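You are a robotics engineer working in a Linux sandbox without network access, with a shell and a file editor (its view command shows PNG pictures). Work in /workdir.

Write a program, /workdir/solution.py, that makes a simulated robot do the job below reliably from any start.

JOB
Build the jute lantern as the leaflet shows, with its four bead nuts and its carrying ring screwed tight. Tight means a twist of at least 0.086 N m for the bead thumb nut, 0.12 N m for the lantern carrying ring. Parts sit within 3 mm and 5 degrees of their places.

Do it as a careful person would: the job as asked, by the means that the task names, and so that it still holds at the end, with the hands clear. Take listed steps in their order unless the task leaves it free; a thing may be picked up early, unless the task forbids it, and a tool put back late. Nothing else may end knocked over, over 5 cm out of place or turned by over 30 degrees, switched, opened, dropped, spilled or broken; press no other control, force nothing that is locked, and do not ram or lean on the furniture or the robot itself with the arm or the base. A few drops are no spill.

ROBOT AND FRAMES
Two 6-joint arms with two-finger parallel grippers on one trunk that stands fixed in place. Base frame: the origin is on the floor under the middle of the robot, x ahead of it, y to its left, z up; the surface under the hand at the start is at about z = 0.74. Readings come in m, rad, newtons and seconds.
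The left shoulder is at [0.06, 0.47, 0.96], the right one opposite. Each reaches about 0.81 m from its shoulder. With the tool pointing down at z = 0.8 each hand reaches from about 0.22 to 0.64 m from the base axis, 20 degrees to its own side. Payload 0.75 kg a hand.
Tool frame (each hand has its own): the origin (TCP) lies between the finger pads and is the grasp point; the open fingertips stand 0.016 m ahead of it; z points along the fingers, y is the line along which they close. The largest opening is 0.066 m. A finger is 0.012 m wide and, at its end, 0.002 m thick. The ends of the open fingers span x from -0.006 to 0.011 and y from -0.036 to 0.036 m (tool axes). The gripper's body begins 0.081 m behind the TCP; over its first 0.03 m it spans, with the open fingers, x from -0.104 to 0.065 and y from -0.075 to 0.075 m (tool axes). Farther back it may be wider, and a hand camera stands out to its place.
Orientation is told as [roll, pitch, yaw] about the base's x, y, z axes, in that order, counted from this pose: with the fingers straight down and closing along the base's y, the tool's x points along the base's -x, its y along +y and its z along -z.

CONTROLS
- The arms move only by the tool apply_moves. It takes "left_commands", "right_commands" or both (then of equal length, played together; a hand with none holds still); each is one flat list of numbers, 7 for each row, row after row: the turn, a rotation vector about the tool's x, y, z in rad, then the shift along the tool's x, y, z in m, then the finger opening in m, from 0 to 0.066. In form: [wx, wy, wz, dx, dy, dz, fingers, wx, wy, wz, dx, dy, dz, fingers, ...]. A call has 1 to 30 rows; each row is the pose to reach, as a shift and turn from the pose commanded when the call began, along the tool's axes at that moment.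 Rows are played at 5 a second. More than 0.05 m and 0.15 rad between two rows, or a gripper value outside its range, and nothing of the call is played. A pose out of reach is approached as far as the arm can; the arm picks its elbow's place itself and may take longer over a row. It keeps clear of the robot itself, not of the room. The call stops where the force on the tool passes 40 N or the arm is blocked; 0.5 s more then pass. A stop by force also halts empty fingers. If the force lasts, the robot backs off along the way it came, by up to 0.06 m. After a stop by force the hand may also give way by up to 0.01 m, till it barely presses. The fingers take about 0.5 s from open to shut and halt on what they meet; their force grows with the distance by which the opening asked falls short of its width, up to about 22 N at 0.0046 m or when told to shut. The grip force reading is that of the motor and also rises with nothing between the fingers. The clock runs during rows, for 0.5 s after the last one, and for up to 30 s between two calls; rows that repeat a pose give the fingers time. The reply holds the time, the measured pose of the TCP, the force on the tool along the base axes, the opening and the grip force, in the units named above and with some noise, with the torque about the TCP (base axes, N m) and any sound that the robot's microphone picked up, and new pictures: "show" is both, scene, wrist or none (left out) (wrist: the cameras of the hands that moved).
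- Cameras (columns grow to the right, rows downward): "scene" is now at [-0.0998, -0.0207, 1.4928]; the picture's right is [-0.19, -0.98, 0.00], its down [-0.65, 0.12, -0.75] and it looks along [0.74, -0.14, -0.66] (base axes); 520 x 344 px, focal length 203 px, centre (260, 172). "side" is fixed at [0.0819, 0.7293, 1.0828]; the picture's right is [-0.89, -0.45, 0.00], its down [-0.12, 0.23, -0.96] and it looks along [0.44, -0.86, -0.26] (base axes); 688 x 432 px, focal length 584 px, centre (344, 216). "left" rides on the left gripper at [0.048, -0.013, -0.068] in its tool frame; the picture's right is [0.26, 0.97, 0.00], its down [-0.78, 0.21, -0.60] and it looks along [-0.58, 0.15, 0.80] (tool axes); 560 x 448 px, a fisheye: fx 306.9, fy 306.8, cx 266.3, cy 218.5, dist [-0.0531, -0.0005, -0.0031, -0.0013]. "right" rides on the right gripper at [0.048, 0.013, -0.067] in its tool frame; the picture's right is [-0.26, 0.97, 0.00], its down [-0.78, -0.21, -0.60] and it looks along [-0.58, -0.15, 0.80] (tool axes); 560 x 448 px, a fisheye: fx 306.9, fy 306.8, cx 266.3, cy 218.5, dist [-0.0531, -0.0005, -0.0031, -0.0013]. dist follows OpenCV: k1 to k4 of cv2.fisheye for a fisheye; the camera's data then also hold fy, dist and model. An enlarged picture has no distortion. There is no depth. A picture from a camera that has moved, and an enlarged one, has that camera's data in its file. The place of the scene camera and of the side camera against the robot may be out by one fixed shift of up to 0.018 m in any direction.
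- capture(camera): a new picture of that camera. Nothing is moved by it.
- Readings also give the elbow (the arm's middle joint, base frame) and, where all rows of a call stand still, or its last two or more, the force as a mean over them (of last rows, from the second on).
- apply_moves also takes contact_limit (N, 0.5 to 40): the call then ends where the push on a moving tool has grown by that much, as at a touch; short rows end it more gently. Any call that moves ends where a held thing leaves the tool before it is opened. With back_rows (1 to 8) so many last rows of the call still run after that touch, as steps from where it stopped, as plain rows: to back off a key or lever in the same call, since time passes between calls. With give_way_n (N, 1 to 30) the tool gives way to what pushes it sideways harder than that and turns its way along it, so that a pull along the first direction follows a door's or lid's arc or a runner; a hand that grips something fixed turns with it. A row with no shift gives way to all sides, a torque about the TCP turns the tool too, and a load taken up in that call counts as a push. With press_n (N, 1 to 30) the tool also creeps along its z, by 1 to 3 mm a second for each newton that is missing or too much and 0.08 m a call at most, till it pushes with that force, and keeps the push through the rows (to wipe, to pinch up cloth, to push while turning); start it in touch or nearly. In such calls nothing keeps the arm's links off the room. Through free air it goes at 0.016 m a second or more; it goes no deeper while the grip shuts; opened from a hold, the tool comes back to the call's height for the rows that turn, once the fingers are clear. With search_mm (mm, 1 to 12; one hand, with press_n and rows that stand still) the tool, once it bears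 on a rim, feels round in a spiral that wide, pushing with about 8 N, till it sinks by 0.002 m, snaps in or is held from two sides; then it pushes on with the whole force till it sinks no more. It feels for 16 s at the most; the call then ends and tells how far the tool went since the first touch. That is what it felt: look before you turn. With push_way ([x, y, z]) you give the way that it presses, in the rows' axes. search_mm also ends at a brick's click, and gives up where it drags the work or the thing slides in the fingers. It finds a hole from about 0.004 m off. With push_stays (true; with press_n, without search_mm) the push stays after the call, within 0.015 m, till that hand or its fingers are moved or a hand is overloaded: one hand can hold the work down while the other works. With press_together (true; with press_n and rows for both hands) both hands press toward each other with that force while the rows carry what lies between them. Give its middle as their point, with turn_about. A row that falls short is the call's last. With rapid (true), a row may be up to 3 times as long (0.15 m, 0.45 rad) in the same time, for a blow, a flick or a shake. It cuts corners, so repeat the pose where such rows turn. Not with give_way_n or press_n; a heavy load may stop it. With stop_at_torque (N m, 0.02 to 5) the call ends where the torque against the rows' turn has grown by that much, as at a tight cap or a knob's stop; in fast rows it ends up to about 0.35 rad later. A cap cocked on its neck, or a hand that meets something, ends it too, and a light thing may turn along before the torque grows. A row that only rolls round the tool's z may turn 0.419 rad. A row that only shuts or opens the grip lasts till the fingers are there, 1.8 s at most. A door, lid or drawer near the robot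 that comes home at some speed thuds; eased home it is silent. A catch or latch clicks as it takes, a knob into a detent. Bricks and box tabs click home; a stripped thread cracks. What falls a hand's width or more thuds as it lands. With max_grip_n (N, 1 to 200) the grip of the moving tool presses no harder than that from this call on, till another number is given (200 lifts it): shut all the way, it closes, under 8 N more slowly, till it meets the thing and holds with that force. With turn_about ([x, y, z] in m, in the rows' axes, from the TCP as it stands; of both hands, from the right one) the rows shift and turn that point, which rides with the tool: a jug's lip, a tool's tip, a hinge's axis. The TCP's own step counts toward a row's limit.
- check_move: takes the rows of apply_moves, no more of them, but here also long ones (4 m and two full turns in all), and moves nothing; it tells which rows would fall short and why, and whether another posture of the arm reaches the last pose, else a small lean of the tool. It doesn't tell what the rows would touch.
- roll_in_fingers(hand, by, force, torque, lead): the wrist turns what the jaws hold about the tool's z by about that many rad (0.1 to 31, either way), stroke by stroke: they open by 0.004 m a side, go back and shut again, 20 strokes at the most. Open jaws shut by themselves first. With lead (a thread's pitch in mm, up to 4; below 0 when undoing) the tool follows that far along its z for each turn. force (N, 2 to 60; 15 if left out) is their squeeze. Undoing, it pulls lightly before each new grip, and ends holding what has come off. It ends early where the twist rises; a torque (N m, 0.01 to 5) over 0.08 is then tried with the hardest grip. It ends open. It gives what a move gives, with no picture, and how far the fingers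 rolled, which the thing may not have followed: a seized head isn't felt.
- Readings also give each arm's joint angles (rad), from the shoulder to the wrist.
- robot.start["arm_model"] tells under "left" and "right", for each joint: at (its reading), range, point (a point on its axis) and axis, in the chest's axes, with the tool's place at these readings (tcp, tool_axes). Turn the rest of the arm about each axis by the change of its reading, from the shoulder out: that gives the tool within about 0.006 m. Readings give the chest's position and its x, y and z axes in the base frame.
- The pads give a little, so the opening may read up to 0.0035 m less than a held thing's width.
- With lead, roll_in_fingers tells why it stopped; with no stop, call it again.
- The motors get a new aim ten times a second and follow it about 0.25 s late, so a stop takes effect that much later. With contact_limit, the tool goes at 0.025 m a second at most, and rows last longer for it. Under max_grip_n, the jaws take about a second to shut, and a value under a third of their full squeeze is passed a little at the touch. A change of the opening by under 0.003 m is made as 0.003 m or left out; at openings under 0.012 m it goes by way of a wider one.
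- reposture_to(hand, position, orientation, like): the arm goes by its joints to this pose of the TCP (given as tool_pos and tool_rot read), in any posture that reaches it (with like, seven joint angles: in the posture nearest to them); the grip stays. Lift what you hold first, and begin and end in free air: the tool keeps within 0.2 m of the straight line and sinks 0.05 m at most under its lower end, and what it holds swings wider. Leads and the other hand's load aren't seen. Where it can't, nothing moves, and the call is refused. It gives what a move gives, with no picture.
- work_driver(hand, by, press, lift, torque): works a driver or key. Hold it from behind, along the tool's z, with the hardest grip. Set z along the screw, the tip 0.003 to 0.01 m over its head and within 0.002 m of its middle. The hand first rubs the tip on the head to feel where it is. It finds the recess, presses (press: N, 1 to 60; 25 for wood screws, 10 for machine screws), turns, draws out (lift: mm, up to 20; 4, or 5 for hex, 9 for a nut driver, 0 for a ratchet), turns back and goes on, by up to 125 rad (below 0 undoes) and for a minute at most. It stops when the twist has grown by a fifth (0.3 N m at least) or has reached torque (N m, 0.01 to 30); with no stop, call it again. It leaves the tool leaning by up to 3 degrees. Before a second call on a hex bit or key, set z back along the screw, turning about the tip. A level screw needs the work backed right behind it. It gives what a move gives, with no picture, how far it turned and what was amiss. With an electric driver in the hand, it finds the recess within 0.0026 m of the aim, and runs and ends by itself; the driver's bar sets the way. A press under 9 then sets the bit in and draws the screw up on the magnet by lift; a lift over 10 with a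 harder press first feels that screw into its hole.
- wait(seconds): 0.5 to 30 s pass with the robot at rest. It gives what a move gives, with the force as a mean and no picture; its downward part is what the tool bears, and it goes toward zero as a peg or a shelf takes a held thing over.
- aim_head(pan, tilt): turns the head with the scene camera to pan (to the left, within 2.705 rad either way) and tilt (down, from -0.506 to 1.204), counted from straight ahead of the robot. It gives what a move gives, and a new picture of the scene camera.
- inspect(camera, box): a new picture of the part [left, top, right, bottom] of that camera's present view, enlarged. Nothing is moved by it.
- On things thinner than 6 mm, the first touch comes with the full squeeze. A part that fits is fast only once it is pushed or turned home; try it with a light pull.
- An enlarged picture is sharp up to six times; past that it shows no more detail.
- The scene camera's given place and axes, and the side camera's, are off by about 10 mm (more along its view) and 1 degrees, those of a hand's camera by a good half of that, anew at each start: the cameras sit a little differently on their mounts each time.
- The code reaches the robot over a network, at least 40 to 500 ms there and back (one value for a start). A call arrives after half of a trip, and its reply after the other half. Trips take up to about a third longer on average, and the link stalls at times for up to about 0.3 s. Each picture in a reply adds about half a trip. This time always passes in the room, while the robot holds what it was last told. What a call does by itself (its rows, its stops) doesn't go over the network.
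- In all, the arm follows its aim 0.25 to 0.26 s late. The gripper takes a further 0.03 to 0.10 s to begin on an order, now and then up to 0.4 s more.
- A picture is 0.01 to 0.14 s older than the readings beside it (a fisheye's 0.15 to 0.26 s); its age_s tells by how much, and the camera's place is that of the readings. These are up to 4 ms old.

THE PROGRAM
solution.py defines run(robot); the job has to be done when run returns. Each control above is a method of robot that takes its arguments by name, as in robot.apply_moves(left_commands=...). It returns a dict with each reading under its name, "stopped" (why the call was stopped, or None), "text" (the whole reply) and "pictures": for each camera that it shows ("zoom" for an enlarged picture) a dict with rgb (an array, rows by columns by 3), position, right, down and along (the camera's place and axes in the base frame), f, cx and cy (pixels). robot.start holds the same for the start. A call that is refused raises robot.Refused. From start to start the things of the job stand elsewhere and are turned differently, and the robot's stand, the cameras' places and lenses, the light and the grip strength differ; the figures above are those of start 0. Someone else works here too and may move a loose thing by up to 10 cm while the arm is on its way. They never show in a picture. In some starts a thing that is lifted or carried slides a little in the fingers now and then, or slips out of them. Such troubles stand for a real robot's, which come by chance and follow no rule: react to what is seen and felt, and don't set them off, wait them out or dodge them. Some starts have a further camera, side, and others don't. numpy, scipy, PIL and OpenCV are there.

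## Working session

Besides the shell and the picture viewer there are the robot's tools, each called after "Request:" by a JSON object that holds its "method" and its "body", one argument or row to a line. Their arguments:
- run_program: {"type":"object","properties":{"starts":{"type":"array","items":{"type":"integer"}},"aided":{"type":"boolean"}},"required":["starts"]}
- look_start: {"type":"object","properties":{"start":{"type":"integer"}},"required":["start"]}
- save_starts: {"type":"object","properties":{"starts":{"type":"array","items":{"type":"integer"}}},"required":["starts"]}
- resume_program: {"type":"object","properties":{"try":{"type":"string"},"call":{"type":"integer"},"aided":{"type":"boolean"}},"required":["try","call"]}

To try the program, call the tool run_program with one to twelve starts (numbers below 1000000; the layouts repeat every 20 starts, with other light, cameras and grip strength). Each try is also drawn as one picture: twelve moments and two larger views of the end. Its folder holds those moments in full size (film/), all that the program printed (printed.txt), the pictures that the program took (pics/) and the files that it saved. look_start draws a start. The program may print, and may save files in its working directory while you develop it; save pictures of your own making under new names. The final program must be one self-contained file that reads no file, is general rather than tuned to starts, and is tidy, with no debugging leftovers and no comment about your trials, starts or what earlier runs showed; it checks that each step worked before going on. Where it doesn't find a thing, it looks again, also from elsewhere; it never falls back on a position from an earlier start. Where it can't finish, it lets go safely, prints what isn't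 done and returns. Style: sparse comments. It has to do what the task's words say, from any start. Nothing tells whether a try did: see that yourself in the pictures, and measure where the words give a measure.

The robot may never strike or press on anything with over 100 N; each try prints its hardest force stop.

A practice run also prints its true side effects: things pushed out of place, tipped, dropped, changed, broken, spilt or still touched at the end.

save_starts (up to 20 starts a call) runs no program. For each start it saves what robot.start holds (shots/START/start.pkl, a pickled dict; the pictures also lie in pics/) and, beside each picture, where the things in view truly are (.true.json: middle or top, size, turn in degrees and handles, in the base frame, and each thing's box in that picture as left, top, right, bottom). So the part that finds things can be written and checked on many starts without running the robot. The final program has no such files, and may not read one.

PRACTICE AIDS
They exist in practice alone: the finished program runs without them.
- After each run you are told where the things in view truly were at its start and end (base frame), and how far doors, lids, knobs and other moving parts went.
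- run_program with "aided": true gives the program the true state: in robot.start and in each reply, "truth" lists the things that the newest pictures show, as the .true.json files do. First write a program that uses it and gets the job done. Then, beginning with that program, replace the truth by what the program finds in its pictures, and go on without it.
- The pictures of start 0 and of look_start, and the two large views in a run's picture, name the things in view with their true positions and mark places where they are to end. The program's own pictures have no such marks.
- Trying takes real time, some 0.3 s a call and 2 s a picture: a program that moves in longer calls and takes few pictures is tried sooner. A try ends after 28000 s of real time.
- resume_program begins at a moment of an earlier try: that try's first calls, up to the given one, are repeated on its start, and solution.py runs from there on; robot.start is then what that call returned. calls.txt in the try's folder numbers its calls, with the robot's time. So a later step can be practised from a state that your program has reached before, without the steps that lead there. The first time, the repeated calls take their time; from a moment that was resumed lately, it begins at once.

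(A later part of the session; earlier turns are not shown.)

Request:
{"method": "run_program", "body": {
  "starts": [142,146,149,153,155,157,140,150,158,159,162,141]
}}

```text
start 142: the program ran to its end; ended at 3603 s after 2192 calls; force stops 0; side effects: none; picture: runs/024_start142/film.png
truly, at the start (base frame, m): brass candle socket middle [0.398, 0.289, 0.758], turned 88.0 degrees; battery candle middle [0.505, -0.459, 0.768], turned 65.0 degrees; grooved lantern post middle [0.425, 0.155, 0.802], turned 90.0 degrees; grooved lantern post middle [0.425, 0.09, 0.802], turned 180.0 degrees; grooved lantern post middle [0.425, -0.18, 0.802], turned 90.0 degrees; grooved lantern post middle [0.425, -0.245, 0.802], turned 180.0 degrees; rosette panel middle [0.535, 0.29, 0.8], turned -90.0 degrees; rosette panel middle [0.635, -0.38, 0.8], turned -90.0 degrees; lattice panel middle [0.535, -0.38, 0.8], turned -90.0 degrees; lattice panel middle [0.635, 0.29, 0.8], turned -90.0 degrees; lantern top plate middle [0.59, 0.145, 0.761], turned -90.0 degrees; lantern roof middle [0.536, -0.204, 0.787], turned -4.0 degrees; bead thumb nut middle [0.388, -0.141, 0.756], turned 80.0 degrees; bead thumb nut middle [0.4, -0.068, 0.756], turned 150.0 degrees; bead thumb nut middle [0.388, 0.05, 0.756], turned 169.0 degrees; bead thumb nut middle [0.421, -0.295, 0.756], turned 177.0 degrees
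truly, at the end (base frame, m): brass candle socket middle [0.556, -0.044, 0.77], turned -66.0 degrees; battery candle middle [0.556, -0.044, 0.793], turned 31.0 degrees; grooved lantern post middle [0.602, 0.001, 0.814], turned 179.0 degrees; grooved lantern post middle [0.509, -0.089, 0.814], turned -1.0 degrees; grooved lantern post middle [0.601, -0.091, 0.814], turned 89.0 degrees; grooved lantern post middle [0.51, 0.003, 0.814], turned -91.0 degrees; rosette panel middle [0.51, -0.042, 0.816], turned -91.0 degrees; rosette panel middle [0.602, -0.045, 0.816], turned -90.0 degrees; lattice panel middle [0.557, 0.001, 0.816], turned 179.0 degrees; lattice panel middle [0.556, -0.09, 0.816], turned 179.0 degrees; lantern top plate middle [0.556, -0.044, 0.871], turned -91.0 degrees; lantern roof middle [0.556, -0.044, 0.906], turned -2.0 degrees; bead thumb nut middle [0.601, -0.091, 0.882], turned -4.0 degrees; bead thumb nut middle [0.602, 0.001, 0.882], turned -160.0 degrees; bead thumb nut middle [0.509, -0.09, 0.882], turned 147.0 degrees; bead thumb nut middle [0.51, 0.002, 0.882], turned 90.0 degrees
The lantern is built.
calls 2192 robot s 3601.9 cpu 145 MB 262

start 146: the program ran to its end; ended at 2884 s after 1805 calls; force stops 0; side effects: none; picture: runs/024_start146/film.png
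truly, at the start (base frame, m): brass candle socket middle [0.406, 0.264, 0.758], turned 32.0 degrees; battery candle middle [0.626, -0.409, 0.777], turned 117.0 degrees; grooved lantern post middle [0.375, 0.105, 0.802], turned 90.0 degrees; grooved lantern post middle [0.375, 0.04, 0.802], turned 180.0 degrees; grooved lantern post middle [0.375, -0.23, 0.802], turned 90.0 degrees; grooved lantern post middle [0.375, -0.295, 0.802], turned 180.0 degrees; rosette panel middle [0.485, 0.24, 0.8], turned -90.0 degrees; rosette panel middle [0.585, -0.43, 0.8], turned -90.0 degrees; lattice panel middle [0.485, -0.43, 0.8], turned -90.0 degrees; lattice panel middle [0.585, 0.24, 0.8], turned -90.0 degrees; lantern top plate middle [0.54, 0.095, 0.761], turned -90.0 degrees; lantern roof middle [0.54, -0.285, 0.787], turned -90.0 degrees; bead thumb nut middle [0.423, 0.127, 0.756], turned -133.0 degrees; bead thumb nut middle [0.334, -0.296, 0.756], turned 72.0 degrees; bead thumb nut middle [0.297, -0.063, 0.75], turned 100.0 degrees; bead thumb nut middle [0.33, -0.21, 0.756], turned -51.0 degrees
truly, at the end (base frame, m): brass candle socket middle [0.505, -0.096, 0.77], turned 74.0 degrees; battery candle middle [0.506, -0.095, 0.793], turned -73.0 degrees; grooved lantern post middle [0.458, -0.14, 0.814], turned -1.0 degrees; grooved lantern post middle [0.46, -0.048, 0.814], turned -90.0 degrees; grooved lantern post middle [0.552, -0.049, 0.814], turned 179.0 degrees; grooved lantern post middle [0.55, -0.141, 0.814], turned 89.0 degrees; rosette panel middle [0.46, -0.094, 0.816], turned -91.0 degrees; rosette panel middle [0.551, -0.095, 0.816], turned -91.0 degrees; lattice panel middle [0.506, -0.048, 0.816], turned 179.0 degrees; lattice panel middle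 [0.505, -0.14, 0.816], turned 179.0 degrees; lantern top plate middle [0.506, -0.095, 0.871], turned -91.0 degrees; lantern roof middle [0.506, -0.095, 0.906], turned -92.0 degrees; bead thumb nut middle [0.459, -0.14, 0.882], turned -126.0 degrees; bead thumb nut middle [0.551, -0.141, 0.882], turned 172.0 degrees; bead thumb nut middle [0.46, -0.048, 0.882], turned 98.0 degrees; bead thumb nut middle [0.552, -0.049, 0.882], turned 161.0 degrees
The lantern is built.
calls 1805 robot s 2882.7 cpu 114 MB 243

start 149: the program ran to its end; ended at 3048 s after 1698 calls; force stops 0; side effects: none; picture: runs/024_start149/film.png
truly, at the start (base frame, m): brass candle socket middle [0.411, 0.255, 0.756], turned 133.0 degrees; battery candle middle [0.375, -0.405, 0.777], turned 113.0 degrees; grooved lantern post middle [0.375, 0.055, 0.802], turned 90.0 degrees; grooved lantern post middle [0.375, -0.01, 0.802], turned -180.0 degrees; grooved lantern post middle [0.375, -0.28, 0.802], turned 90.0 degrees; grooved lantern post middle [0.375, -0.345, 0.802], turned -180.0 degrees; rosette panel middle [0.485, 0.19, 0.8], turned -90.0 degrees; rosette panel middle [0.585, -0.48, 0.8], turned -90.0 degrees; lattice panel middle [0.485, -0.48, 0.8], turned -90.0 degrees; lattice panel middle [0.585, 0.19, 0.8], turned -90.0 degrees; lantern top plate middle [0.54, 0.045, 0.761], turned -90.0 degrees; lantern roof middle [0.527, -0.324, 0.787], turned 89.0 degrees; bead thumb nut middle [0.297, 0.056, 0.75], turned 90.0 degrees; bead thumb nut middle [0.328, -0.103, 0.756], turned 16.0 degrees; bead thumb nut middle [0.319, -0.383, 0.756], turned -94.0 degrees; bead thumb nut middle [0.321, -0.482, 0.756], turned 24.0 degrees
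truly, at the end (base frame, m): brass candle socket middle [0.506, -0.144, 0.77], turned -106.0 degrees; battery candle middle [0.507, -0.143, 0.793], turned -60.0 degrees; grooved lantern post middle [0.459, -0.189, 0.814], turned -1.0 degrees; grooved lantern post middle [0.46, -0.097, 0.814], turned -90.0 degrees; grooved lantern post middle [0.552, -0.099, 0.814], turned 180.0 degrees; grooved lantern post middle [0.551, -0.191, 0.814], turned 89.0 degrees; rosette panel middle [0.46, -0.142, 0.816], turned -91.0 degrees; rosette panel middle [0.552, -0.144, 0.816], turned 90.0 degrees; lattice panel middle [0.507, -0.097, 0.816], turned 179.0 degrees; lattice panel middle [0.506, -0.189, 0.816], turned 179.0 degrees; lantern top plate middle [0.506, -0.144, 0.871], turned -1.0 degrees; lantern roof middle [0.506, -0.144, 0.906], turned 88.0 degrees; bead thumb nut middle [0.552, -0.099, 0.882], turned 84.0 degrees; bead thumb nut middle [0.459, -0.19, 0.882], turned -8.0 degrees; bead thumb nut middle [0.46, -0.098, 0.882], turned 18.0 degrees; bead thumb nut middle [0.551, -0.191, 0.882], turned 86.0 degrees
The lantern is built.
calls 1698 robot s 3046.6 cpu 129 MB 260

start 153: the program ran to its end; ended at 2862 s after 2028 calls; force stops 0; side effects: none; picture: runs/024_start153/film.png
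truly, at the start (base frame, m): brass candle socket middle [0.399, 0.243, 0.758], turned 4.0 degrees; battery candle middle [0.347, -0.555, 0.768], turned 26.0 degrees; grooved lantern post middle [0.375, 0.055, 0.802], turned 90.0 degrees; grooved lantern post middle [0.375, -0.01, 0.802], turned 180.0 degrees; grooved lantern post middle [0.375, -0.28, 0.802], turned 90.0 degrees; grooved lantern post middle [0.375, -0.345, 0.802], turned 180.0 degrees; rosette panel middle [0.485, 0.19, 0.8], turned -90.0 degrees; rosette panel middle [0.585, -0.48, 0.8], turned -90.0 degrees; lattice panel middle [0.485, -0.48, 0.8], turned -90.0 degrees; lattice panel middle [0.585, 0.19, 0.8], turned -90.0 degrees; lantern top plate middle [0.54, 0.045, 0.761], turned -90.0 degrees; lantern roof middle [0.54, -0.335, 0.787], turned -90.0 degrees; bead thumb nut middle [0.296, -0.199, 0.75], turned -96.0 degrees; bead thumb nut middle [0.317, 0.103, 0.756], turned -44.0 degrees; bead thumb nut middle [0.434, -0.31, 0.756], turned 57.0 degrees; bead thumb nut middle [0.34, -0.117, 0.756], turned -88.0 degrees
truly, at the end (base frame, m): brass candle socket middle [0.504, -0.145, 0.77], turned -46.0 degrees; battery candle middle [0.504, -0.145, 0.793], turned 17.0 degrees; grooved lantern post middle [0.458, -0.19, 0.814], turned -1.0 degrees; grooved lantern post middle [0.46, -0.098, 0.814], turned -91.0 degrees; grooved lantern post middle [0.551, -0.099, 0.814], turned 179.0 degrees; grooved lantern post middle [0.55, -0.192, 0.814], turned 89.0 degrees; rosette panel middle [0.459, -0.144, 0.816], turned -91.0 degrees; rosette panel middle [0.55, -0.147, 0.816], turned 89.0 degrees; lattice panel middle [0.505, -0.099, 0.816], turned -1.0 degrees; lattice panel middle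 [0.503, -0.191, 0.816], turned 179.0 degrees; lantern top plate middle [0.504, -0.146, 0.871], turned -1.0 degrees; lantern roof middle [0.504, -0.146, 0.906], turned -92.0 degrees; bead thumb nut middle [0.46, -0.098, 0.882], turned 91.0 degrees; bead thumb nut middle [0.458, -0.19, 0.882], turned 174.0 degrees; bead thumb nut middle [0.552, -0.1, 0.882], turned -124.0 degrees; bead thumb nut middle [0.55, -0.192, 0.882], turned -119.0 degrees
The lantern is built.
calls 2028 robot s 2861.2 cpu 131 MB 254

start 155: the program ran to its end; ended at 476 s after 262 calls; force stops 0; side effects: ln candle is still touched; picture: runs/024_start155/film.png
truly, at the start (base frame, m): brass candle socket middle [0.426, 0.233, 0.758], turned 71.0 degrees; battery candle middle [0.688, -0.343, 0.759], turned 85.0 degrees; grooved lantern post middle [0.375, 0.155, 0.802], turned 90.0 degrees; grooved lantern post middle [0.375, 0.09, 0.802], turned 180.0 degrees; grooved lantern post middle [0.375, -0.18, 0.802], turned 90.0 degrees; grooved lantern post middle [0.375, -0.245, 0.802], turned 180.0 degrees; rosette panel middle [0.485, 0.29, 0.8], turned -90.0 degrees; rosette panel middle [0.585, -0.38, 0.8], turned -90.0 degrees; lattice panel middle [0.485, -0.38, 0.8], turned -90.0 degrees; lattice panel middle [0.585, 0.29, 0.8], turned -90.0 degrees; lantern top plate middle [0.54, 0.145, 0.761], turned -90.0 degrees; lantern roof middle [0.528, -0.211, 0.787], turned -15.0 degrees; bead thumb nut middle [0.319, -0.101, 0.756], turned -73.0 degrees; bead thumb nut middle [0.334, 0.138, 0.756], turned -166.0 degrees; bead thumb nut middle [0.306, -0.172, 0.752], turned -63.0 degrees; bead thumb nut middle [0.33, 0.021, 0.756], turned 29.0 degrees
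truly, at the end (base frame, m): brass candle socket middle [0.505, -0.045, 0.77], turned -62.0 degrees; battery candle middle [0.376, -0.042, 0.776], turned -54.0 degrees; grooved lantern post middle [0.375, 0.155, 0.802], turned 90.0 degrees; grooved lantern post middle [0.375, 0.09, 0.802], turned 180.0 degrees; grooved lantern post middle [0.375, -0.18, 0.802], turned 90.0 degrees; grooved lantern post middle [0.375, -0.245, 0.802], turned 180.0 degrees; rosette panel middle [0.485, 0.29, 0.8], turned -90.0 degrees; rosette panel middle [0.585, -0.38, 0.8], turned -90.0 degrees; lattice panel middle [0.485, -0.38, 0.8], turned -90.0 degrees; lattice panel middle [0.585, 0.29, 0.8], turned -90.0 degrees; lantern top plate middle [0.54, 0.145, 0.761], turned -90.0 degrees; lantern roof middle [0.528, -0.211, 0.787], turned -15.0 degrees; bead thumb nut middle [0.319, -0.101, 0.756], turned -73.0 degrees; bead thumb nut middle [0.334, 0.138, 0.756], turned -166.0 degrees; bead thumb nut middle [0.306, -0.172, 0.752], turned -61.0 degrees; bead thumb nut middle [0.33, 0.021, 0.756], turned 29.0 degrees
Not done: something lies under the candle. Still to fit: 4 x panel, 1 x plate, 1 x roof, 4 x post, 1 x candle, 4 x nut, 1 x ring
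The right arm stays where it is: something lies under the candle.
calls 262 robot s 476.2 cpu 129 MB 274

start 157: the program ran to its end; ended at 167 s after 127 calls; force stops 0; side effects: none; picture: runs/024_start157/film.png
truly, at the start (base frame, m): brass candle socket middle [0.312, 0.372, 0.758], turned 97.0 degrees; battery candle middle [0.356, -0.28, 0.777], turned 178.0 degrees; grooved lantern post middle [0.325, 0.205, 0.802], turned 90.0 degrees; grooved lantern post middle [0.325, 0.14, 0.802], turned 180.0 degrees; grooved lantern post middle [0.325, -0.13, 0.802], turned 90.0 degrees; grooved lantern post middle [0.325, -0.195, 0.802], turned 180.0 degrees; rosette panel middle [0.435, 0.34, 0.8], turned -90.0 degrees; rosette panel middle [0.535, -0.33, 0.8], turned -90.0 degrees; lattice panel middle [0.435, -0.33, 0.8], turned -90.0 degrees; lattice panel middle [0.535, 0.34, 0.8], turned -90.0 degrees; lantern top plate middle [0.49, 0.195, 0.761], turned -90.0 degrees; lantern roof middle [0.49, -0.185, 0.787], turned -90.0 degrees; bead thumb nut middle [0.381, 0.198, 0.756], turned 106.0 degrees; bead thumb nut middle [0.274, -0.068, 0.756], turned -133.0 degrees; bead thumb nut middle [0.279, -0.194, 0.756], turned -140.0 degrees; bead thumb nut middle [0.294, -0.235, 0.756], turned 1.0 degrees
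truly, at the end (base frame, m): brass candle socket middle [0.336, 0.302, 0.758], turned 99.0 degrees; battery candle middle [0.356, -0.28, 0.777], turned 178.0 degrees; grooved lantern post middle [0.325, 0.205, 0.802], turned 90.0 degrees; grooved lantern post middle [0.325, 0.14, 0.802], turned 180.0 degrees; grooved lantern post middle [0.325, -0.13, 0.802], turned 90.0 degrees; grooved lantern post middle [0.325, -0.195, 0.802], turned 180.0 degrees; rosette panel middle [0.435, 0.34, 0.8], turned -90.0 degrees; rosette panel middle [0.535, -0.33, 0.8], turned -90.0 degrees; lattice panel middle [0.435, -0.33, 0.8], turned -90.0 degrees; lattice panel middle [0.535, 0.34, 0.8], turned -90.0 degrees; lantern top plate middle [0.49, 0.195, 0.761], turned -90.0 degrees; lantern roof middle [0.49, -0.185, 0.787], turned -90.0 degrees; bead thumb nut middle [0.381, 0.198, 0.756], turned 106.0 degrees; bead thumb nut middle [0.274, -0.068, 0.756], turned -133.0 degrees; bead thumb nut middle [0.279, -0.194, 0.756], turned -141.0 degrees; bead thumb nut middle [0.294, -0.235, 0.756], turned 1.0 degrees
Not done: the socket is not where it was. Still to fit: 4 x panel, 1 x plate, 1 x roof, 4 x post, 1 x socket, 1 x candle, 4 x nut, 1 x ring
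calls 127 robot s 167.0 cpu 24 MB 275

start 140: the program ran to its end; ended at 3329 s after 2077 calls; force stops 0; side effects: none; picture: runs/024_start140/film.png
truly, at the start (base frame, m): brass candle socket middle [0.438, 0.308, 0.758], turned 70.0 degrees; battery candle middle [0.337, -0.33, 0.777], turned -174.0 degrees; grooved lantern post middle [0.375, 0.155, 0.802], turned 90.0 degrees; grooved lantern post middle [0.375, 0.09, 0.802], turned 180.0 degrees; grooved lantern post middle [0.375, -0.18, 0.802], turned 90.0 degrees; grooved lantern post middle [0.375, -0.245, 0.802], turned 180.0 degrees; rosette panel middle [0.485, 0.29, 0.8], turned -90.0 degrees; rosette panel middle [0.585, -0.38, 0.8], turned -90.0 degrees; lattice panel middle [0.485, -0.38, 0.8], turned -90.0 degrees; lattice panel middle [0.585, 0.29, 0.8], turned -90.0 degrees; lantern top plate middle [0.54, 0.145, 0.761], turned -90.0 degrees; lantern roof middle [0.54, -0.235, 0.787], turned -90.0 degrees; bead thumb nut middle [0.337, -0.248, 0.756], turned 143.0 degrees; bead thumb nut middle [0.323, 0.111, 0.756], turned 65.0 degrees; bead thumb nut middle [0.307, -0.171, 0.752], turned 49.0 degrees; bead thumb nut middle [0.339, -0.104, 0.756], turned 103.0 degrees
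truly, at the end (base frame, m): brass candle socket middle [0.506, -0.044, 0.77], turned 122.0 degrees; battery candle middle [0.506, -0.044, 0.793], turned -18.0 degrees; grooved lantern post middle [0.461, 0.002, 0.814], turned -91.0 degrees; grooved lantern post middle [0.552, 0.001, 0.814], turned 179.0 degrees; grooved lantern post middle [0.459, -0.09, 0.814], turned -2.0 degrees; grooved lantern post middle [0.551, -0.091, 0.814], turned 89.0 degrees; rosette panel middle [0.46, -0.043, 0.816], turned 89.0 degrees; rosette panel middle [0.552, -0.044, 0.816], turned -90.0 degrees; lattice panel middle [0.506, -0.09, 0.816], turned 179.0 degrees; lattice panel middle [0.507, 0.001, 0.816], turned -1.0 degrees; lantern top plate middle [0.506, -0.044, 0.871], turned -90.0 degrees; lantern roof middle [0.506, -0.044, 0.906], turned -92.0 degrees; bead thumb nut middle [0.553, 0.001, 0.883], turned 126.0 degrees; bead thumb nut middle [0.461, 0.002, 0.882], turned -24.0 degrees; bead thumb nut middle [0.459, -0.09, 0.882], turned -164.0 degrees; bead thumb nut middle [0.551, -0.091, 0.882], turned 51.0 degrees
The lantern is built.
calls 2077 robot s 3327.9 cpu 130 MB 273

start 150: the program ran to its end; ended at 2486 s after 1570 calls; force stops 0; side effects: none; picture: runs/024_start150/film.png
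truly, at the start (base frame, m): brass candle socket middle [0.304, 0.162, 0.758], turned 35.0 degrees; battery candle middle [0.495, -0.505, 0.777], turned 107.0 degrees; grooved lantern post middle [0.325, 0.005, 0.802], turned 90.0 degrees; grooved lantern post middle [0.325, -0.06, 0.802], turned 180.0 degrees; grooved lantern post middle [0.325, -0.33, 0.802], turned 90.0 degrees; grooved lantern post middle [0.325, -0.395, 0.802], turned 180.0 degrees; rosette panel middle [0.435, 0.14, 0.8], turned -90.0 degrees; rosette panel middle [0.535, -0.53, 0.8], turned -90.0 degrees; lattice panel middle [0.435, -0.53, 0.8], turned -90.0 degrees; lattice panel middle [0.535, 0.14, 0.8], turned -90.0 degrees; lantern top plate middle [0.49, -0.005, 0.761], turned -90.0 degrees; lantern roof middle [0.49, -0.385, 0.787], turned -90.0 degrees; bead thumb nut middle [0.282, -0.054, 0.756], turned 174.0 degrees; bead thumb nut middle [0.376, -0.35, 0.756], turned 25.0 degrees; bead thumb nut middle [0.383, -0.424, 0.756], turned 162.0 degrees; bead thumb nut middle [0.343, -0.447, 0.756], turned 36.0 degrees
truly, at the end (base frame, m): brass candle socket middle [0.456, -0.194, 0.77], turned 56.0 degrees; battery candle middle [0.456, -0.194, 0.793], turned -157.0 degrees; grooved lantern post middle [0.409, -0.241, 0.814], turned 0.0 degrees; grooved lantern post middle [0.501, -0.241, 0.814], turned 90.0 degrees; grooved lantern post middle [0.501, -0.149, 0.814], turned 180.0 degrees; grooved lantern post middle [0.409, -0.148, 0.814], turned -90.0 degrees; rosette panel middle [0.409, -0.194, 0.816], turned -90.0 degrees; rosette panel middle [0.501, -0.196, 0.816], turned 90.0 degrees; lattice panel middle [0.455, -0.148, 0.816], turned 180.0 degrees; lattice panel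 middle [0.456, -0.24, 0.816], turned 180.0 degrees; lantern top plate middle [0.456, -0.194, 0.871], turned -180.0 degrees; lantern roof middle [0.456, -0.194, 0.906], turned -91.0 degrees; bead thumb nut middle [0.409, -0.149, 0.882], turned 107.0 degrees; bead thumb nut middle [0.501, -0.241, 0.882], turned 19.0 degrees; bead thumb nut middle [0.409, -0.241, 0.882], turned 94.0 degrees; bead thumb nut middle [0.501, -0.149, 0.882], turned 155.0 degrees
The lantern is built.
calls 1570 robot s 2484.5 cpu 109 MB 256

start 158: the program ran to its end; ended at 2350 s after 1607 calls; force stops 0; side effects: none; picture: runs/024_start158/film.png
truly, at the start (base frame, m): brass candle socket middle [0.363, 0.234, 0.758], turned 98.0 degrees; battery candle middle [0.491, -0.483, 0.777], turned 119.0 degrees; grooved lantern post middle [0.325, 0.055, 0.802], turned 90.0 degrees; grooved lantern post middle [0.325, -0.01, 0.802], turned 180.0 degrees; grooved lantern post middle [0.325, -0.28, 0.802], turned 90.0 degrees; grooved lantern post middle [0.325, -0.345, 0.802], turned 180.0 degrees; rosette panel middle [0.435, 0.19, 0.8], turned -90.0 degrees; rosette panel middle [0.535, -0.48, 0.8], turned -90.0 degrees; lattice panel middle [0.435, -0.48, 0.8], turned -90.0 degrees; lattice panel middle [0.535, 0.19, 0.8], turned -90.0 degrees; lantern top plate middle [0.49, 0.045, 0.761], turned -90.0 degrees; lantern roof middle [0.49, -0.335, 0.787], turned -90.0 degrees; bead thumb nut middle [0.312, -0.115, 0.756], turned -170.0 degrees; bead thumb nut middle [0.377, -0.351, 0.756], turned 116.0 degrees; bead thumb nut middle [0.281, -0.446, 0.756], turned -115.0 degrees; bead thumb nut middle [0.274, -0.12, 0.756], turned -15.0 degrees
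truly, at the end (base frame, m): brass candle socket middle [0.454, -0.146, 0.77], turned 72.0 degrees; battery candle middle [0.454, -0.147, 0.793], turned 27.0 degrees; grooved lantern post middle [0.408, -0.191, 0.814], turned -1.0 degrees; grooved lantern post middle [0.409, -0.098, 0.814], turned -90.0 degrees; grooved lantern post middle [0.501, -0.1, 0.814], turned 179.0 degrees; grooved lantern post middle [0.5, -0.192, 0.814], turned 89.0 degrees; rosette panel middle [0.409, -0.145, 0.816], turned -91.0 degrees; rosette panel middle [0.5, -0.147, 0.816], turned -91.0 degrees; lattice panel middle [0.454, -0.1, 0.816], turned 178.0 degrees; lattice panel middle [0.453, -0.191, 0.816], turned 179.0 degrees; lantern top plate middle [0.454, -0.145, 0.871], turned 179.0 degrees; lantern roof middle [0.454, -0.145, 0.906], turned -92.0 degrees; bead thumb nut middle [0.501, -0.1, 0.882], turned 13.0 degrees; bead thumb nut middle [0.409, -0.099, 0.882], turned -72.0 degrees; bead thumb nut middle [0.408, -0.191, 0.882], turned -17.0 degrees; lantern carrying ring middle [0.454, -0.145, 0.963], turned -167.0 degrees
The lantern is built.
calls 1607 robot s 2349.1 cpu 117 MB 258

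start 159: the program ran to its end; ended at 3242 s after 2114 calls; force stops 0; side effects: none; picture: runs/024_start159/film.png
truly, at the start (base frame, m): brass candle socket middle [0.39, 0.228, 0.758], turned 98.0 degrees; battery candle middle [0.435, -0.462, 0.777], turned -114.0 degrees; grooved lantern post middle [0.375, 0.055, 0.802], turned 90.0 degrees; grooved lantern post middle [0.375, -0.01, 0.802], turned 180.0 degrees; grooved lantern post middle [0.375, -0.28, 0.802], turned 90.0 degrees; grooved lantern post middle [0.375, -0.345, 0.802], turned 180.0 degrees; rosette panel middle [0.485, 0.19, 0.8], turned -90.0 degrees; rosette panel middle [0.585, -0.48, 0.8], turned -90.0 degrees; lattice panel middle [0.485, -0.48, 0.8], turned -90.0 degrees; lattice panel middle [0.585, 0.19, 0.8], turned -90.0 degrees; lantern top plate middle [0.54, 0.045, 0.761], turned -90.0 degrees; lantern roof middle [0.534, -0.318, 0.787], turned -77.0 degrees; bead thumb nut middle [0.325, -0.171, 0.756], turned -151.0 degrees; bead thumb nut middle [0.332, 0.015, 0.756], turned -4.0 degrees; bead thumb nut middle [0.318, -0.219, 0.756], turned -35.0 degrees; bead thumb nut middle [0.305, -0.037, 0.752], turned -122.0 degrees
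truly, at the end (base frame, m): brass candle socket middle [0.506, -0.143, 0.77], turned 130.0 degrees; battery candle middle [0.506, -0.143, 0.793], turned 155.0 degrees; grooved lantern post middle [0.459, -0.189, 0.814], turned 1.0 degrees; grooved lantern post middle [0.46, -0.097, 0.814], turned -91.0 degrees; grooved lantern post middle [0.552, -0.098, 0.814], turned 179.0 degrees; grooved lantern post middle [0.551, -0.19, 0.814], turned 89.0 degrees; rosette panel middle [0.46, -0.142, 0.816], turned -91.0 degrees; rosette panel middle [0.551, -0.144, 0.816], turned 89.0 degrees; lattice panel middle [0.506, -0.098, 0.816], turned -1.0 degrees; lattice panel middle [0.505, -0.19, 0.816], turned 179.0 degrees; lantern top plate middle [0.505, -0.144, 0.871], turned -91.0 degrees; lantern roof middle [0.505, -0.144, 0.906], turned -93.0 degrees; bead thumb nut middle [0.551, -0.191, 0.882], turned -49.0 degrees; bead thumb nut middle [0.552, -0.099, 0.882], turned -73.0 degrees; bead thumb nut middle [0.459, -0.189, 0.882], turned 15.0 degrees; bead thumb nut middle [0.46, -0.097, 0.882], turned 20.0 degrees
The lantern is built.
calls 2114 robot s 3241.3 cpu 128 MB 254

start 162: the program ran to its end; ended at 4226 s after 2622 calls; force stops 0; side effects: none; picture: runs/024_start162/film.png
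truly, at the start (base frame, m): brass candle socket middle [0.398, 0.289, 0.758], turned 88.0 degrees; battery candle middle [0.505, -0.459, 0.768], turned 65.0 degrees; grooved lantern post middle [0.425, 0.155, 0.802], turned 90.0 degrees; grooved lantern post middle [0.425, 0.09, 0.802], turned 180.0 degrees; grooved lantern post middle [0.425, -0.18, 0.802], turned 90.0 degrees; grooved lantern post middle [0.425, -0.245, 0.802], turned 180.0 degrees; rosette panel middle [0.535, 0.29, 0.8], turned -90.0 degrees; rosette panel middle [0.635, -0.38, 0.8], turned -90.0 degrees; lattice panel middle [0.535, -0.38, 0.8], turned -90.0 degrees; lattice panel middle [0.635, 0.29, 0.8], turned -90.0 degrees; lantern top plate middle [0.59, 0.145, 0.761], turned -90.0 degrees; lantern roof middle [0.536, -0.204, 0.787], turned -4.0 degrees; bead thumb nut middle [0.388, -0.141, 0.756], turned 80.0 degrees; bead thumb nut middle [0.4, -0.068, 0.756], turned 150.0 degrees; bead thumb nut middle [0.388, 0.05, 0.756], turned 169.0 degrees; bead thumb nut middle [0.421, -0.295, 0.756], turned 177.0 degrees
truly, at the end (base frame, m): brass candle socket middle [0.552, -0.047, 0.77], turned 154.0 degrees; battery candle middle [0.551, -0.047, 0.793], turned 21.0 degrees; grooved lantern post middle [0.599, 0.0, 0.814], turned -180.0 degrees; grooved lantern post middle [0.506, 0.0, 0.814], turned -90.0 degrees; grooved lantern post middle [0.506, -0.092, 0.814], turned 0.0 degrees; grooved lantern post middle [0.598, -0.092, 0.814], turned 90.0 degrees; rosette panel middle [0.506, -0.047, 0.816], turned -90.0 degrees; rosette panel middle [0.598, -0.047, 0.816], turned -90.0 degrees; lattice panel middle [0.551, -0.001, 0.816], turned -180.0 degrees; lattice panel middle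 [0.551, -0.093, 0.816], turned 180.0 degrees; lantern top plate middle [0.552, -0.047, 0.871], turned -90.0 degrees; lantern roof middle [0.553, -0.049, 0.913], turned 89.0 degrees; bead thumb nut middle [0.599, 0.0, 0.882], turned 70.0 degrees; bead thumb nut middle [0.507, 0.0, 0.882], turned 29.0 degrees; bead thumb nut middle [0.507, -0.092, 0.882], turned 95.0 degrees; bead thumb nut middle [0.599, -0.092, 0.882], turned -30.0 degrees
Not done: the roof has left its place. Still to fit: nothing
calls 2622 robot s 4225.4 cpu 160 MB 263

start 141: the program ran to its end; ended at 646 s after 338 calls; force stops 0; side effects: none; picture: runs/024_start141/film.png
truly, at the start (base frame, m): brass candle socket middle [0.478, 0.235, 0.758], turned -5.0 degrees; battery candle middle [0.479, -0.422, 0.777], turned 36.0 degrees; grooved lantern post middle [0.425, 0.155, 0.802], turned 90.0 degrees; grooved lantern post middle [0.425, 0.09, 0.802], turned -180.0 degrees; grooved lantern post middle [0.425, -0.18, 0.802], turned 90.0 degrees; grooved lantern post middle [0.425, -0.245, 0.802], turned -180.0 degrees; rosette panel middle [0.535, 0.29, 0.8], turned -90.0 degrees; rosette panel middle [0.635, -0.38, 0.8], turned -90.0 degrees; lattice panel middle [0.535, -0.38, 0.8], turned -90.0 degrees; lattice panel middle [0.635, 0.29, 0.8], turned -90.0 degrees; lantern top plate middle [0.59, 0.145, 0.761], turned -90.0 degrees; lantern roof middle [0.579, -0.22, 0.787], turned -72.0 degrees; bead thumb nut middle [0.356, 0.261, 0.752], turned 158.0 degrees; bead thumb nut middle [0.368, -0.042, 0.756], turned -43.0 degrees; bead thumb nut middle [0.38, 0.18, 0.756], turned 96.0 degrees; bead thumb nut middle [0.347, -0.162, 0.75], turned -97.0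 degrees
truly, at the end (base frame, m): brass candle socket middle [0.556, -0.045, 0.77], turned -79.0 degrees; battery candle middle [0.479, -0.422, 0.777], turned 36.0 degrees; grooved lantern post middle [0.425, 0.155, 0.802], turned 90.0 degrees; grooved lantern post middle [0.425, 0.09, 0.802], turned -180.0 degrees; grooved lantern post middle [0.425, -0.18, 0.802], turned 90.0 degrees; grooved lantern post middle [0.425, -0.245, 0.802], turned -180.0 degrees; rosette panel middle [0.535, 0.29, 0.8], turned -90.0 degrees; rosette panel middle [0.635, -0.38, 0.8], turned -90.0 degrees; lattice panel middle [0.535, -0.38, 0.8], turned -90.0 degrees; lattice panel middle [0.635, 0.29, 0.8], turned -90.0 degrees; lantern top plate middle [0.59, 0.145, 0.761], turned -90.0 degrees; lantern roof middle [0.579, -0.22, 0.787], turned -72.0 degrees; bead thumb nut middle [0.356, 0.261, 0.752], turned 158.0 degrees; bead thumb nut middle [0.368, -0.042, 0.756], turned -43.0 degrees; bead thumb nut middle [0.38, 0.18, 0.756], turned 96.0 degrees; bead thumb nut middle [0.347, -0.162, 0.75], turned -97.0 degrees
Not done: the right arm does not reach that far. Still to fit: 4 x panel, 1 x plate, 1 x roof, 4 x post, 1 x socket, 1 x candle, 4 x nut, 1 x ring
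calls 338 robot s 646.1 cpu 61 MB 266
```

```bash
cd /workdir; grep -H "TROUBLE\|STOPPED\|TEXT" runs/024_start*/log.txt | sed 's/runs.024_start//; s/.log.txt//' | cut -c1-170
```

```text
140:[111 168s] TROUBLE Trouble('the socket is not where it was')
140:[321 400s] TROUBLE Trouble('the socket does not go in')
140:[1855 2923s] TROUBLE Trouble('the right arm does not reach that far')
141:[90 146s] STOPPED stopped in row 6 (left hand): the held thing left the tool; the commanded pose is now the measured one
141:[91 147s] TROUBLE Stopped('the left arm was stopped in row 6 (left hand): the held thing left the tool; the commanded pose is now the measured one')
141:[187 316s] TROUBLE Trouble('the right arm does not reach that far')
141:[226 407s] TROUBLE Trouble('the right arm does not reach that far')
141:[301 536s] TROUBLE Trouble('the socket does not sit in its place')
141:[320 594s] TROUBLE Trouble('the grip missed the socket')
141:[332 628s] TROUBLE Trouble('the right arm does not reach that far')
142:[296 456s] TROUBLE Trouble('the right arm does not reach that far')
142:[1862 3068s] STOPPED stopped in row 2 (right hand): the held thing left the tool; the commanded pose is now the measured one
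142:[1863 3069s] TROUBLE Stopped('the right arm was stopped in row 2 (right hand): the held thing left the tool; the commanded pose is now the measured one')
150:[1519 2420s] STOPPED stopped in row 2 (right hand): the held thing left the tool; the commanded pose is now the measured one
150:[1527 2430s] TROUBLE Trouble('the grip missed the ring')
150:[1540 2448s] STOPPED stopped in row 2 (right hand): the held thing left the tool; the commanded pose is now the measured one
153:[1047 1498s] TROUBLE Trouble('the nut is not where it was')
153:[2017 2848s] STOPPED stopped in row 3 (right hand): the torque grew by the amount asked; the commanded pose is now the measured one
155:[193 373s] TROUBLE Trouble('something lies under the candle')
155:[204 388s] TROUBLE Trouble('something lies under the candle')
155:[215 404s] TROUBLE Trouble('something lies under the candle')
155:[226 419s] TROUBLE Trouble('something lies under the candle')
155:[237 434s] TROUBLE Trouble('something lies under the candle')
155:[248 452s] TROUBLE Trouble('something lies under the candle')
157:[80 97s] TROUBLE Trouble('the socket is not where it was')
157:[89 110s] TROUBLE Trouble('the socket is not where it was')
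157:[98 122s] TROUBLE Trouble('the socket is not where it was')
157:[107 135s] TROUBLE Trouble('the socket is not where it was')
157:[116 148s] TROUBLE Trouble('the socket is not where it was')
157:[125 161s] TROUBLE Trouble('the socket is not where it was')
159:[520 776s] TROUBLE Trouble('the right arm does not reach that far')
159:[1080 1532s] TROUBLE Trouble('the plate does not go in')
162:[2587 4174s] STOPPED stopped in row 3 (right hand): the held thing left the tool; the commanded pose is now the measured one
```

```bash
cd /workdir && sed -n '/STEP 0/,$p' runs/024_start157/log.txt | cut -c1-190
```

```text
[69 79s] STEP 0 socket
[71 79s] look14 q=0.76 s[ 0.01  0.01  0.    0.08 -0.15  0.05] base [ 0.03  0.18 -0.05] 0.0s
[75 85s] look15 q=0.62 l[-0.18  0.18 -0.04 -1.11 -0.46 -0.3 ] s[-0.    0.02 -0.01  0.26  0.12  0.2 ] base [ 0.03  0.18 -0.05] 0.1s
[75 85s] GONE socket [-142.7   367.45   -0.44] 1.00 0.98
[76 85s] FOUND socket 0.84 0.77 1.00 p[-143.15  366.13   -0.43] lean[-0.44  0.5 ] yaw-0.0
[76 85s] EXAMINED socket p[-143.47  366.54    0.39] lean[-0.14  0.28] yaw-0.1
[76 85s] PLAN socket 0.97 pick left
[80 97s] look16 q=0.85 l[ 0.11 -0.01 -0.01 -0.04  0.88  0.36] base [ 0.03  0.18 -0.05] 0.1s
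[80 97s]     socket 0.13/349 p[-144.13  366.79   -0.49] lean[-0.12  0.51] yaw113.9 d [-0.23  0.02 -0.01 -0.66  0.25 -0.87]
[80 97s] TROUBLE Trouble('the socket is not where it was')
[81 97s] look17 q=0.81 s[-0.   -0.01  0.   -0.14  0.03 -0.08] base [ 0.14 -0.07  0.15] 0.0s
[84 103s] look18 q=0.75 s[-0.    0.   -0.   -0.01  0.02 -0.02] base [0.07 0.28 0.16] 0.0s
[84 103s] GONE socket [-144.13  366.79   -0.49] 1.00 0.00
[85 103s] FOUND socket 0.78 0.72 1.00 p[-118.48  297.35   -0.33] lean[-0.13 -0.07] yaw0.0
[89 110s] look19 q=0.65 l[-0.03  0.05 -0.01  0.08 -0.02 -0.23] s[-0.    0.01 -0.01  0.18  0.07  0.13] base [0.07 0.28 0.16] 0.1s
[89 110s] GONE socket [-118.48  297.35   -0.33] 1.00 0.99
[89 110s] TROUBLE Trouble('the socket is not where it was')
[90 110s] look20 q=0.81 s[-0.   -0.    0.   -0.08  0.03 -0.04] base [0.06 0.02 0.1 ] 0.0s
[93 116s] look21 q=0.75 s[-0.    0.   -0.   -0.02  0.   -0.03] base [-0.01  0.41  0.18] 0.0s
[94 116s] FOUND socket 0.78 0.72 1.00 p[-118.43  297.38   -0.33] lean[-0.12 -0.06] yaw0.0
[98 122s] look22 q=0.68 l[-0.01  0.   -0.    0.08 -0.01 -0.05] s[ 0.    0.   -0.    0.09  0.03  0.06] base [-0.01  0.41  0.18] 0.1s
[98 122s] GONE socket [-118.43  297.38   -0.33] 1.00 0.99
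[98 122s] TROUBLE Trouble('the socket is not where it was')
[99 122s] look23 q=0.81 s[-0.   -0.    0.   -0.06  0.02 -0.03] base [ 0.07 -0.06  0.14] 0.0s
[102 128s] look24 q=0.75 s[-0.    0.   -0.   -0.02  0.01 -0.03] base [0.03 0.36 0.19] 0.0s
[103 128s] FOUND socket 0.78 0.72 1.00 p[-118.42  297.4    -0.33] lean[-0.14 -0.06] yaw0.0
[107 135s] look25 q=0.68 l[-0.   -0.   -0.    0.09 -0.   -0.03] s[ 0.    0.   -0.    0.07  0.03  0.05] base [0.03 0.36 0.19] 0.1s
[107 135s] GONE socket [-118.42  297.4    -0.33] 1.00 0.99
[107 135s] TROUBLE Trouble('the socket is not where it was')
[108 135s] look26 q=0.81 s[-0.   -0.    0.   -0.05  0.01 -0.02] base [0.1  0.15 0.15] 0.0s
[111 141s] look27 q=0.75 s[-0.    0.    0.    0.   -0.   -0.01] base [-0.    0.34  0.17] 0.0s
[112 141s] FOUND socket 0.78 0.72 1.00 p[-118.41  297.4    -0.33] lean[-0.13 -0.05] yaw0.0
[116 148s] look28 q=0.67 l[-0.01  0.   -0.01  0.05 -0.03 -0.03] s[ 0.    0.   -0.    0.06  0.02  0.04] base [-0.    0.34  0.17] 0.1s
[116 148s] GONE socket [-118.41  297.4    -0.33] 1.00 0.99
[116 148s] TROUBLE Trouble('the socket is not where it was')
[117 148s] look29 q=0.81 s[-0.   -0.    0.   -0.05  0.02 -0.01] base [0.14 0.17 0.21] 0.0s
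[120 154s] look30 q=0.75 s[-0.    0.    0.   -0.   -0.01 -0.01] base [0.01 0.36 0.19] 0.0s
[121 154s] FOUND socket 0.78 0.72 1.00 p[-118.4   297.41   -0.33] lean[-0.13 -0.06] yaw0.0
[125 161s] look31 q=0.66 l[-0.    0.02 -0.   -0.01  0.04 -0.1 ] s[ 0.    0.   -0.    0.07  0.02  0.04] base [0.01 0.36 0.19] 0.1s
[125 161s] GONE socket [-118.4   297.41   -0.33] 1.00 0.99
[125 161s] TROUBLE Trouble('the socket is not where it was')
[126 161s] look32 q=0.81 s[-0.   -0.    0.   -0.04  0.01 -0.02] base [ 0.09 -0.04  0.16] 0.0s
```

```bash
cd /workdir && cat dev/replay.py; ls runs/024_start157/ runs/024_start157/pics | head -30; sed -n 84,91p runs/024_start157/calls.txt
```

```text
import os,sys
os.chdir('/workdir')
exec(open('/workdir/dev/harness.py').read())
import json
from PIL import Image
def pics_of(run):
    calls=[l.split() for l in open(f'runs/{run}/calls.txt') if l[0].isdigit()]
    ns=[int(c[0]) for c in calls if c[-1] in('capture','inspect','aim_head')]
    fs=sorted([f for f in glob.glob(f'runs/{run}/pics/*.png') if not os.path.basename(f).startswith('000')],key=lambda f:int(os.path.basename(f).split('_')[0]))
    ns=ns[len(ns)-len(fs):] if len(fs)<len(ns) else ns
    return dict(zip(ns,fs))
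def load_pic(f):
    d=json.load(open(f[:-4]+'.json')); d['rgb']=np.array(Image.open(f).convert('RGB')); return d
def load_ck(run,name):
    f=sorted(glob.glob(f'runs/{run}/ck_{name}_*.pkl'))[-1]
    S={k:m(DIM) for k,m in MAKERS.items()}
    class Un(pickle.Unpickler):
        def persistent_load(self,p): return S[p[1]] if p[0]=='shape' else globals()[p[1]]
    w,st=Un(open(f,'rb')).load(); w.grips=make_grips(w.shapes); return w
def set_arm(arm,pic):
    arm.q=joints_at(arm.side,given_pose(pic)@inv(arm.given_mount))
runs/024_start157/:
calls.txt
ck_0_69_79.1.pkl
film
film.png
log.txt
looks
pics
printed.txt
servo.pkl
solution.py

runs/024_start157/pics:
000_left.json
000_left.png
000_right.json
000_right.png
000_scene.json
000_scene.png
000_side.json
000_side.png
003_scene.json
003_scene.png
004_scene.json
004_scene.png
005_zoom.json
005_zoom.png
006_zoom.json
006_zoom.png
007_zoom.json
84 103.0 s inspect
85 103.4 s inspect
86 109.8 s apply_moves
87 109.8 s capture
88 110.0 s inspect
89 110.1 s inspect
90 111.2 s inspect
91 115.8 s apply_moves
```

View /workdir/runs/024_start157/looks/019.jpg

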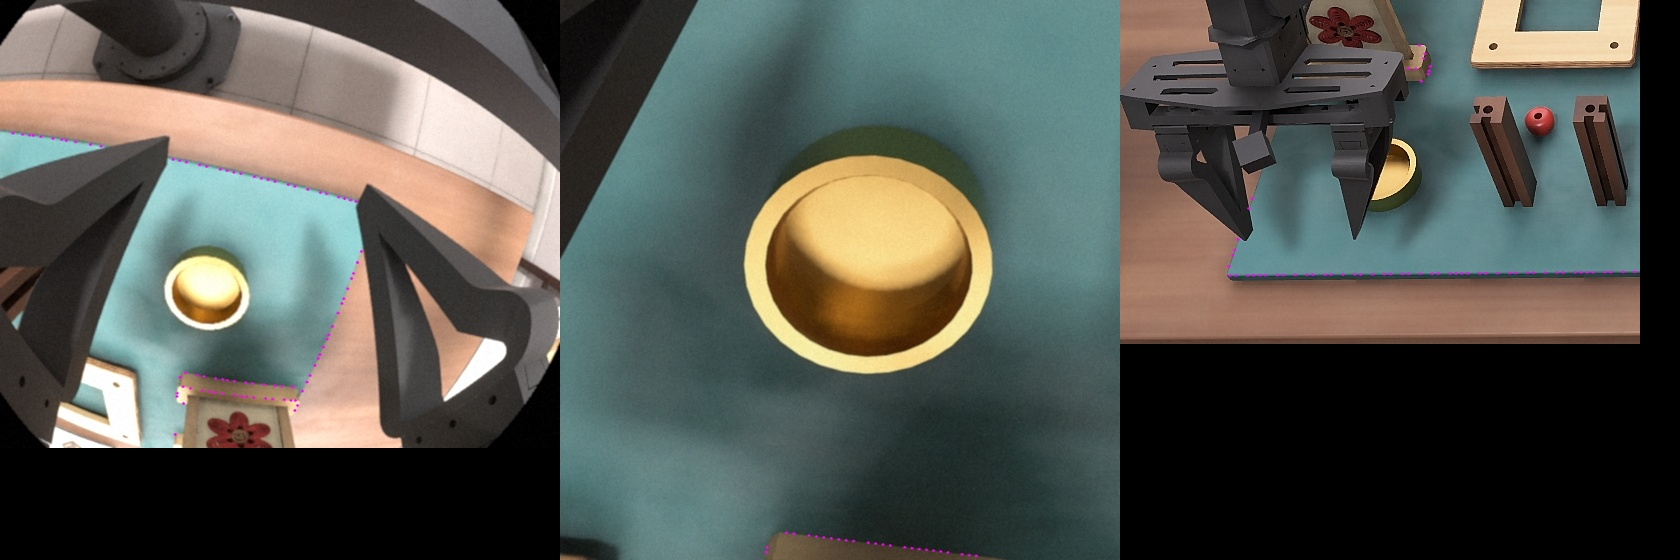

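```bash
cd /workdir && sed -n '/STEP 1 /,$p' runs/024_start155/log.txt | cut -c1-190 | head -50
```

```text
[139 196s] STEP 1 candle
[144 213s] look25 q=0.74 s[ 0.   -0.    0.   -0.02 -0.06 -0.02] base [-0.07  0.18 -0.19] 0.0s
[149 221s] look26 q=0.82 r[-0.13 -0.01  0.04  0.89 -0.09 -0.24] s[ 0.01 -0.    0.01 -0.   -0.14 -0.05] base [-0.07  0.18 -0.18] 0.1s
[149 221s] GONE candle [ 154.88 -297.25    9.22] 1.00 1.00
[150 221s] FOUND candle 0.72 0.58 1.00 p[ 193.98 -299.38    9.09] lean[-57.11   4.31] yaw-94.0
[150 221s] EXAMINED candle p[ 194.06 -299.42    9.06] lean[-57.11   4.23] yaw-93.9
[150 221s] PLAN candle 3.75 pick right
[153 257s] look27 q=0.87 r[ 0.01  0.01  0.   -0.22 -0.02  0.06] base [-0.07  0.18 -0.18] 0.1s
[153 257s]     candle 0.74/169 p[ 195.9  -299.87    8.5 ] lean[-57.12   3.7 ] yaw4.1 d [-0.05 -0.8   0.53  1.84 -0.45 -0.55]
[157 262s] grip candle 37.10 38.00 [ 0.14 -0.58  0.34  2.35  0.8   1.93]
[159 265s] look28 q=0.88 r[-0.02  0.01 -0.   -0.28 -0.11 -0.03] base [-0.07  0.18 -0.18] 0.1s
[159 265s]     candle 0.73/87 p[ 198.7  -299.48   45.1 ] lean[-57.14   2.92] yaw5.0 d [-0.08 -0.62  0.96  3.21 -0.13  1.87]
[159 265s] PLAN candle 3.51 set_down right
[163 304s] look29 q=0.77 r[-0.01  0.07  0.01 -0.28 -0.45  0.03] s[ 0.    0.01  0.    0.26 -0.05  0.11] base [-0.09  0.19 -0.11] 0.1s
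[163 304s]     candle 0.71/86 p[-110.41  -48.67   39.25] lean[-40.73  40.3 ] yaw-52.7 d [-0.11 -0.12  0.4  -0.14 -0.23  0.21]
[171 313s] look30 q=0.73 r[ 0.03  0.    0.01 -0.23 -0.07  0.29] base [-0.07  0.24 -0.13] 0.1s
[171 313s]     candle 0.67/173 p[-110.25  -48.34   18.28] lean[-41.13  39.83] yaw-51.6 d [-1.52 -1.56  0.92 -0.4   1.81 -0.8 ]
[171 313s] PLAN candle 2.93 pick right
[175 337s] look31 q=0.77 r[-0.08 -0.12 -0.03 -1.04 -0.58 -0.63] base [-0.04  0.37 -0.15] 0.1s
[175 337s]     candle 0.77/188 p[-111.67  -47.23   19.36] lean[-40.31  40.69] yaw134.7 d [ 0.47  0.46 -1.19 -1.42  1.11  1.08]
[181 346s] grip candle 36.20 38.00 [ 0.19  0.06 -0.2  -0.85 -0.61 -0.11]
[183 348s] look32 q=0.76 r[ 0.04 -0.04  0.03  0.08  0.18  0.18] base [-0.03  0.37 -0.15] 0.1s
[183 348s]     candle 0.80/85 p[-111.22  -46.57   57.14] lean[-40.52  40.51] yaw134.9 d [1.08 1.08 0.14 0.16 0.35 0.18]
[183 348s] PLAN candle 2.79 set_down right
[187 364s] look33 q=0.78 r[-0.    0.01  0.04  0.06  0.07  0.16] s[-0.    0.   -0.    0.05  0.03 -0.02] base [-0.04  0.36 -0.15] 0.1s
[187 364s]     candle 0.72/84 p[-131.01    0.6    18.92] lean[-0.28 -0.16] yaw-7.6 d [-0.09 -0.48 -0.    0.29 -0.02  0.35]
[193 373s] TROUBLE Trouble('something lies under the candle')
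[195 375s] look34 q=0.76 s[-0.    0.   -0.   -0.01  0.01 -0.01] base [ 0.09 -0.18  0.05] 0.0s
[195 375s] PLAN candle 2.29 set_down right
[198 379s] look35 q=0.77 r[-0.01  0.02  0.01 -0.1  -0.06 -0.06] s[ 0.    0.   -0.   -0.01  0.03 -0.05] base [-0.09  0.25 -0.12] 0.1s
[198 379s]     candle 0.70/83 p[-129.36    2.31   18.4 ] lean[ 1.   -0.53] yaw-7.3 d [ 0.03  0.99  0.02 -0.6  -0.09 -0.13]
[204 388s] TROUBLE Trouble('something lies under the candle')
[206 390s] look36 q=0.76 s[-0.   -0.   -0.   -0.04 -0.01 -0.02] base [ 0.09 -0.16  0.08] 0.0s
[206 390s] PLAN candle 2.29 set_down right
[209 394s] look37 q=0.77 r[-0.01 -0.   -0.   -0.05 -0.05  0.01] s[-0.    0.   -0.   -0.01  0.02 -0.05] base [-0.12  0.21 -0.11] 0.1s
[209 394s]     candle 0.76/68 p[-130.83    1.44   18.51] lean[ 1.21 -0.22] yaw-7.0 d [-0.11  1.1   0.02 -1.06 -0.02  0.57]
[215 404s] TROUBLE Trouble('something lies under the candle')
[217 406s] look38 q=0.76 s[-0.   -0.   -0.   -0.05 -0.01 -0.03] base [ 0.07 -0.22  0.06] 0.0s
[217 406s] PLAN candle 2.29 set_down right
[220 410s] look39 q=0.78 r[-0.01 -0.01 -0.01 -0.   -0.07  0.01] s[ 0.    0.   -0.   -0.    0.03 -0.04] base [-0.11  0.2  -0.11] 0.1s
[220 410s]     candle 0.70/70 p[-132.85    0.22   18.73] lean[ 1.76 -0.02] yaw-7.4 d [-0.06  1.86  0.03 -1.24 -0.09  0.58]
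[226 419s] TROUBLE Trouble('something lies under the candle')
[228 421s] look40 q=0.76 s[-0.   -0.   -0.   -0.06  0.   -0.03] base [ 0.06 -0.17  0.02] 0.0s
[228 421s] PLAN candle 2.31 set_down right
[231 425s] look41 q=0.77 r[-0.01  0.01  0.    0.03 -0.01 -0.02] s[-0.    0.   -0.    0.03  0.03 -0.01] base [-0.18  0.11 -0.09] 0.1s
[231 425s]     candle 0.66/69 p[-132.44    1.47   18.4 ] lean[ 2.91 -0.55] yaw0.1 d [-0.4   2.25  0.09 -0.8  -0.08  0.23]
[237 434s] TROUBLE Trouble('something lies under the candle')
[239 437s] look42 q=0.76 s[-0.   -0.   -0.   -0.05  0.01 -0.02] base [ 0.02 -0.17  0.03] 0.0s
[239 437s] PLAN candle 2.32 set_down right
[242 443s] look43 q=0.74 r[-0.01  0.01 -0.   -0.14 -0.41  0.12] s[-0.    0.    0.   -0.   -0.02  0.01] base [-0.06 -0.06  0.1 ] 0.1s
```

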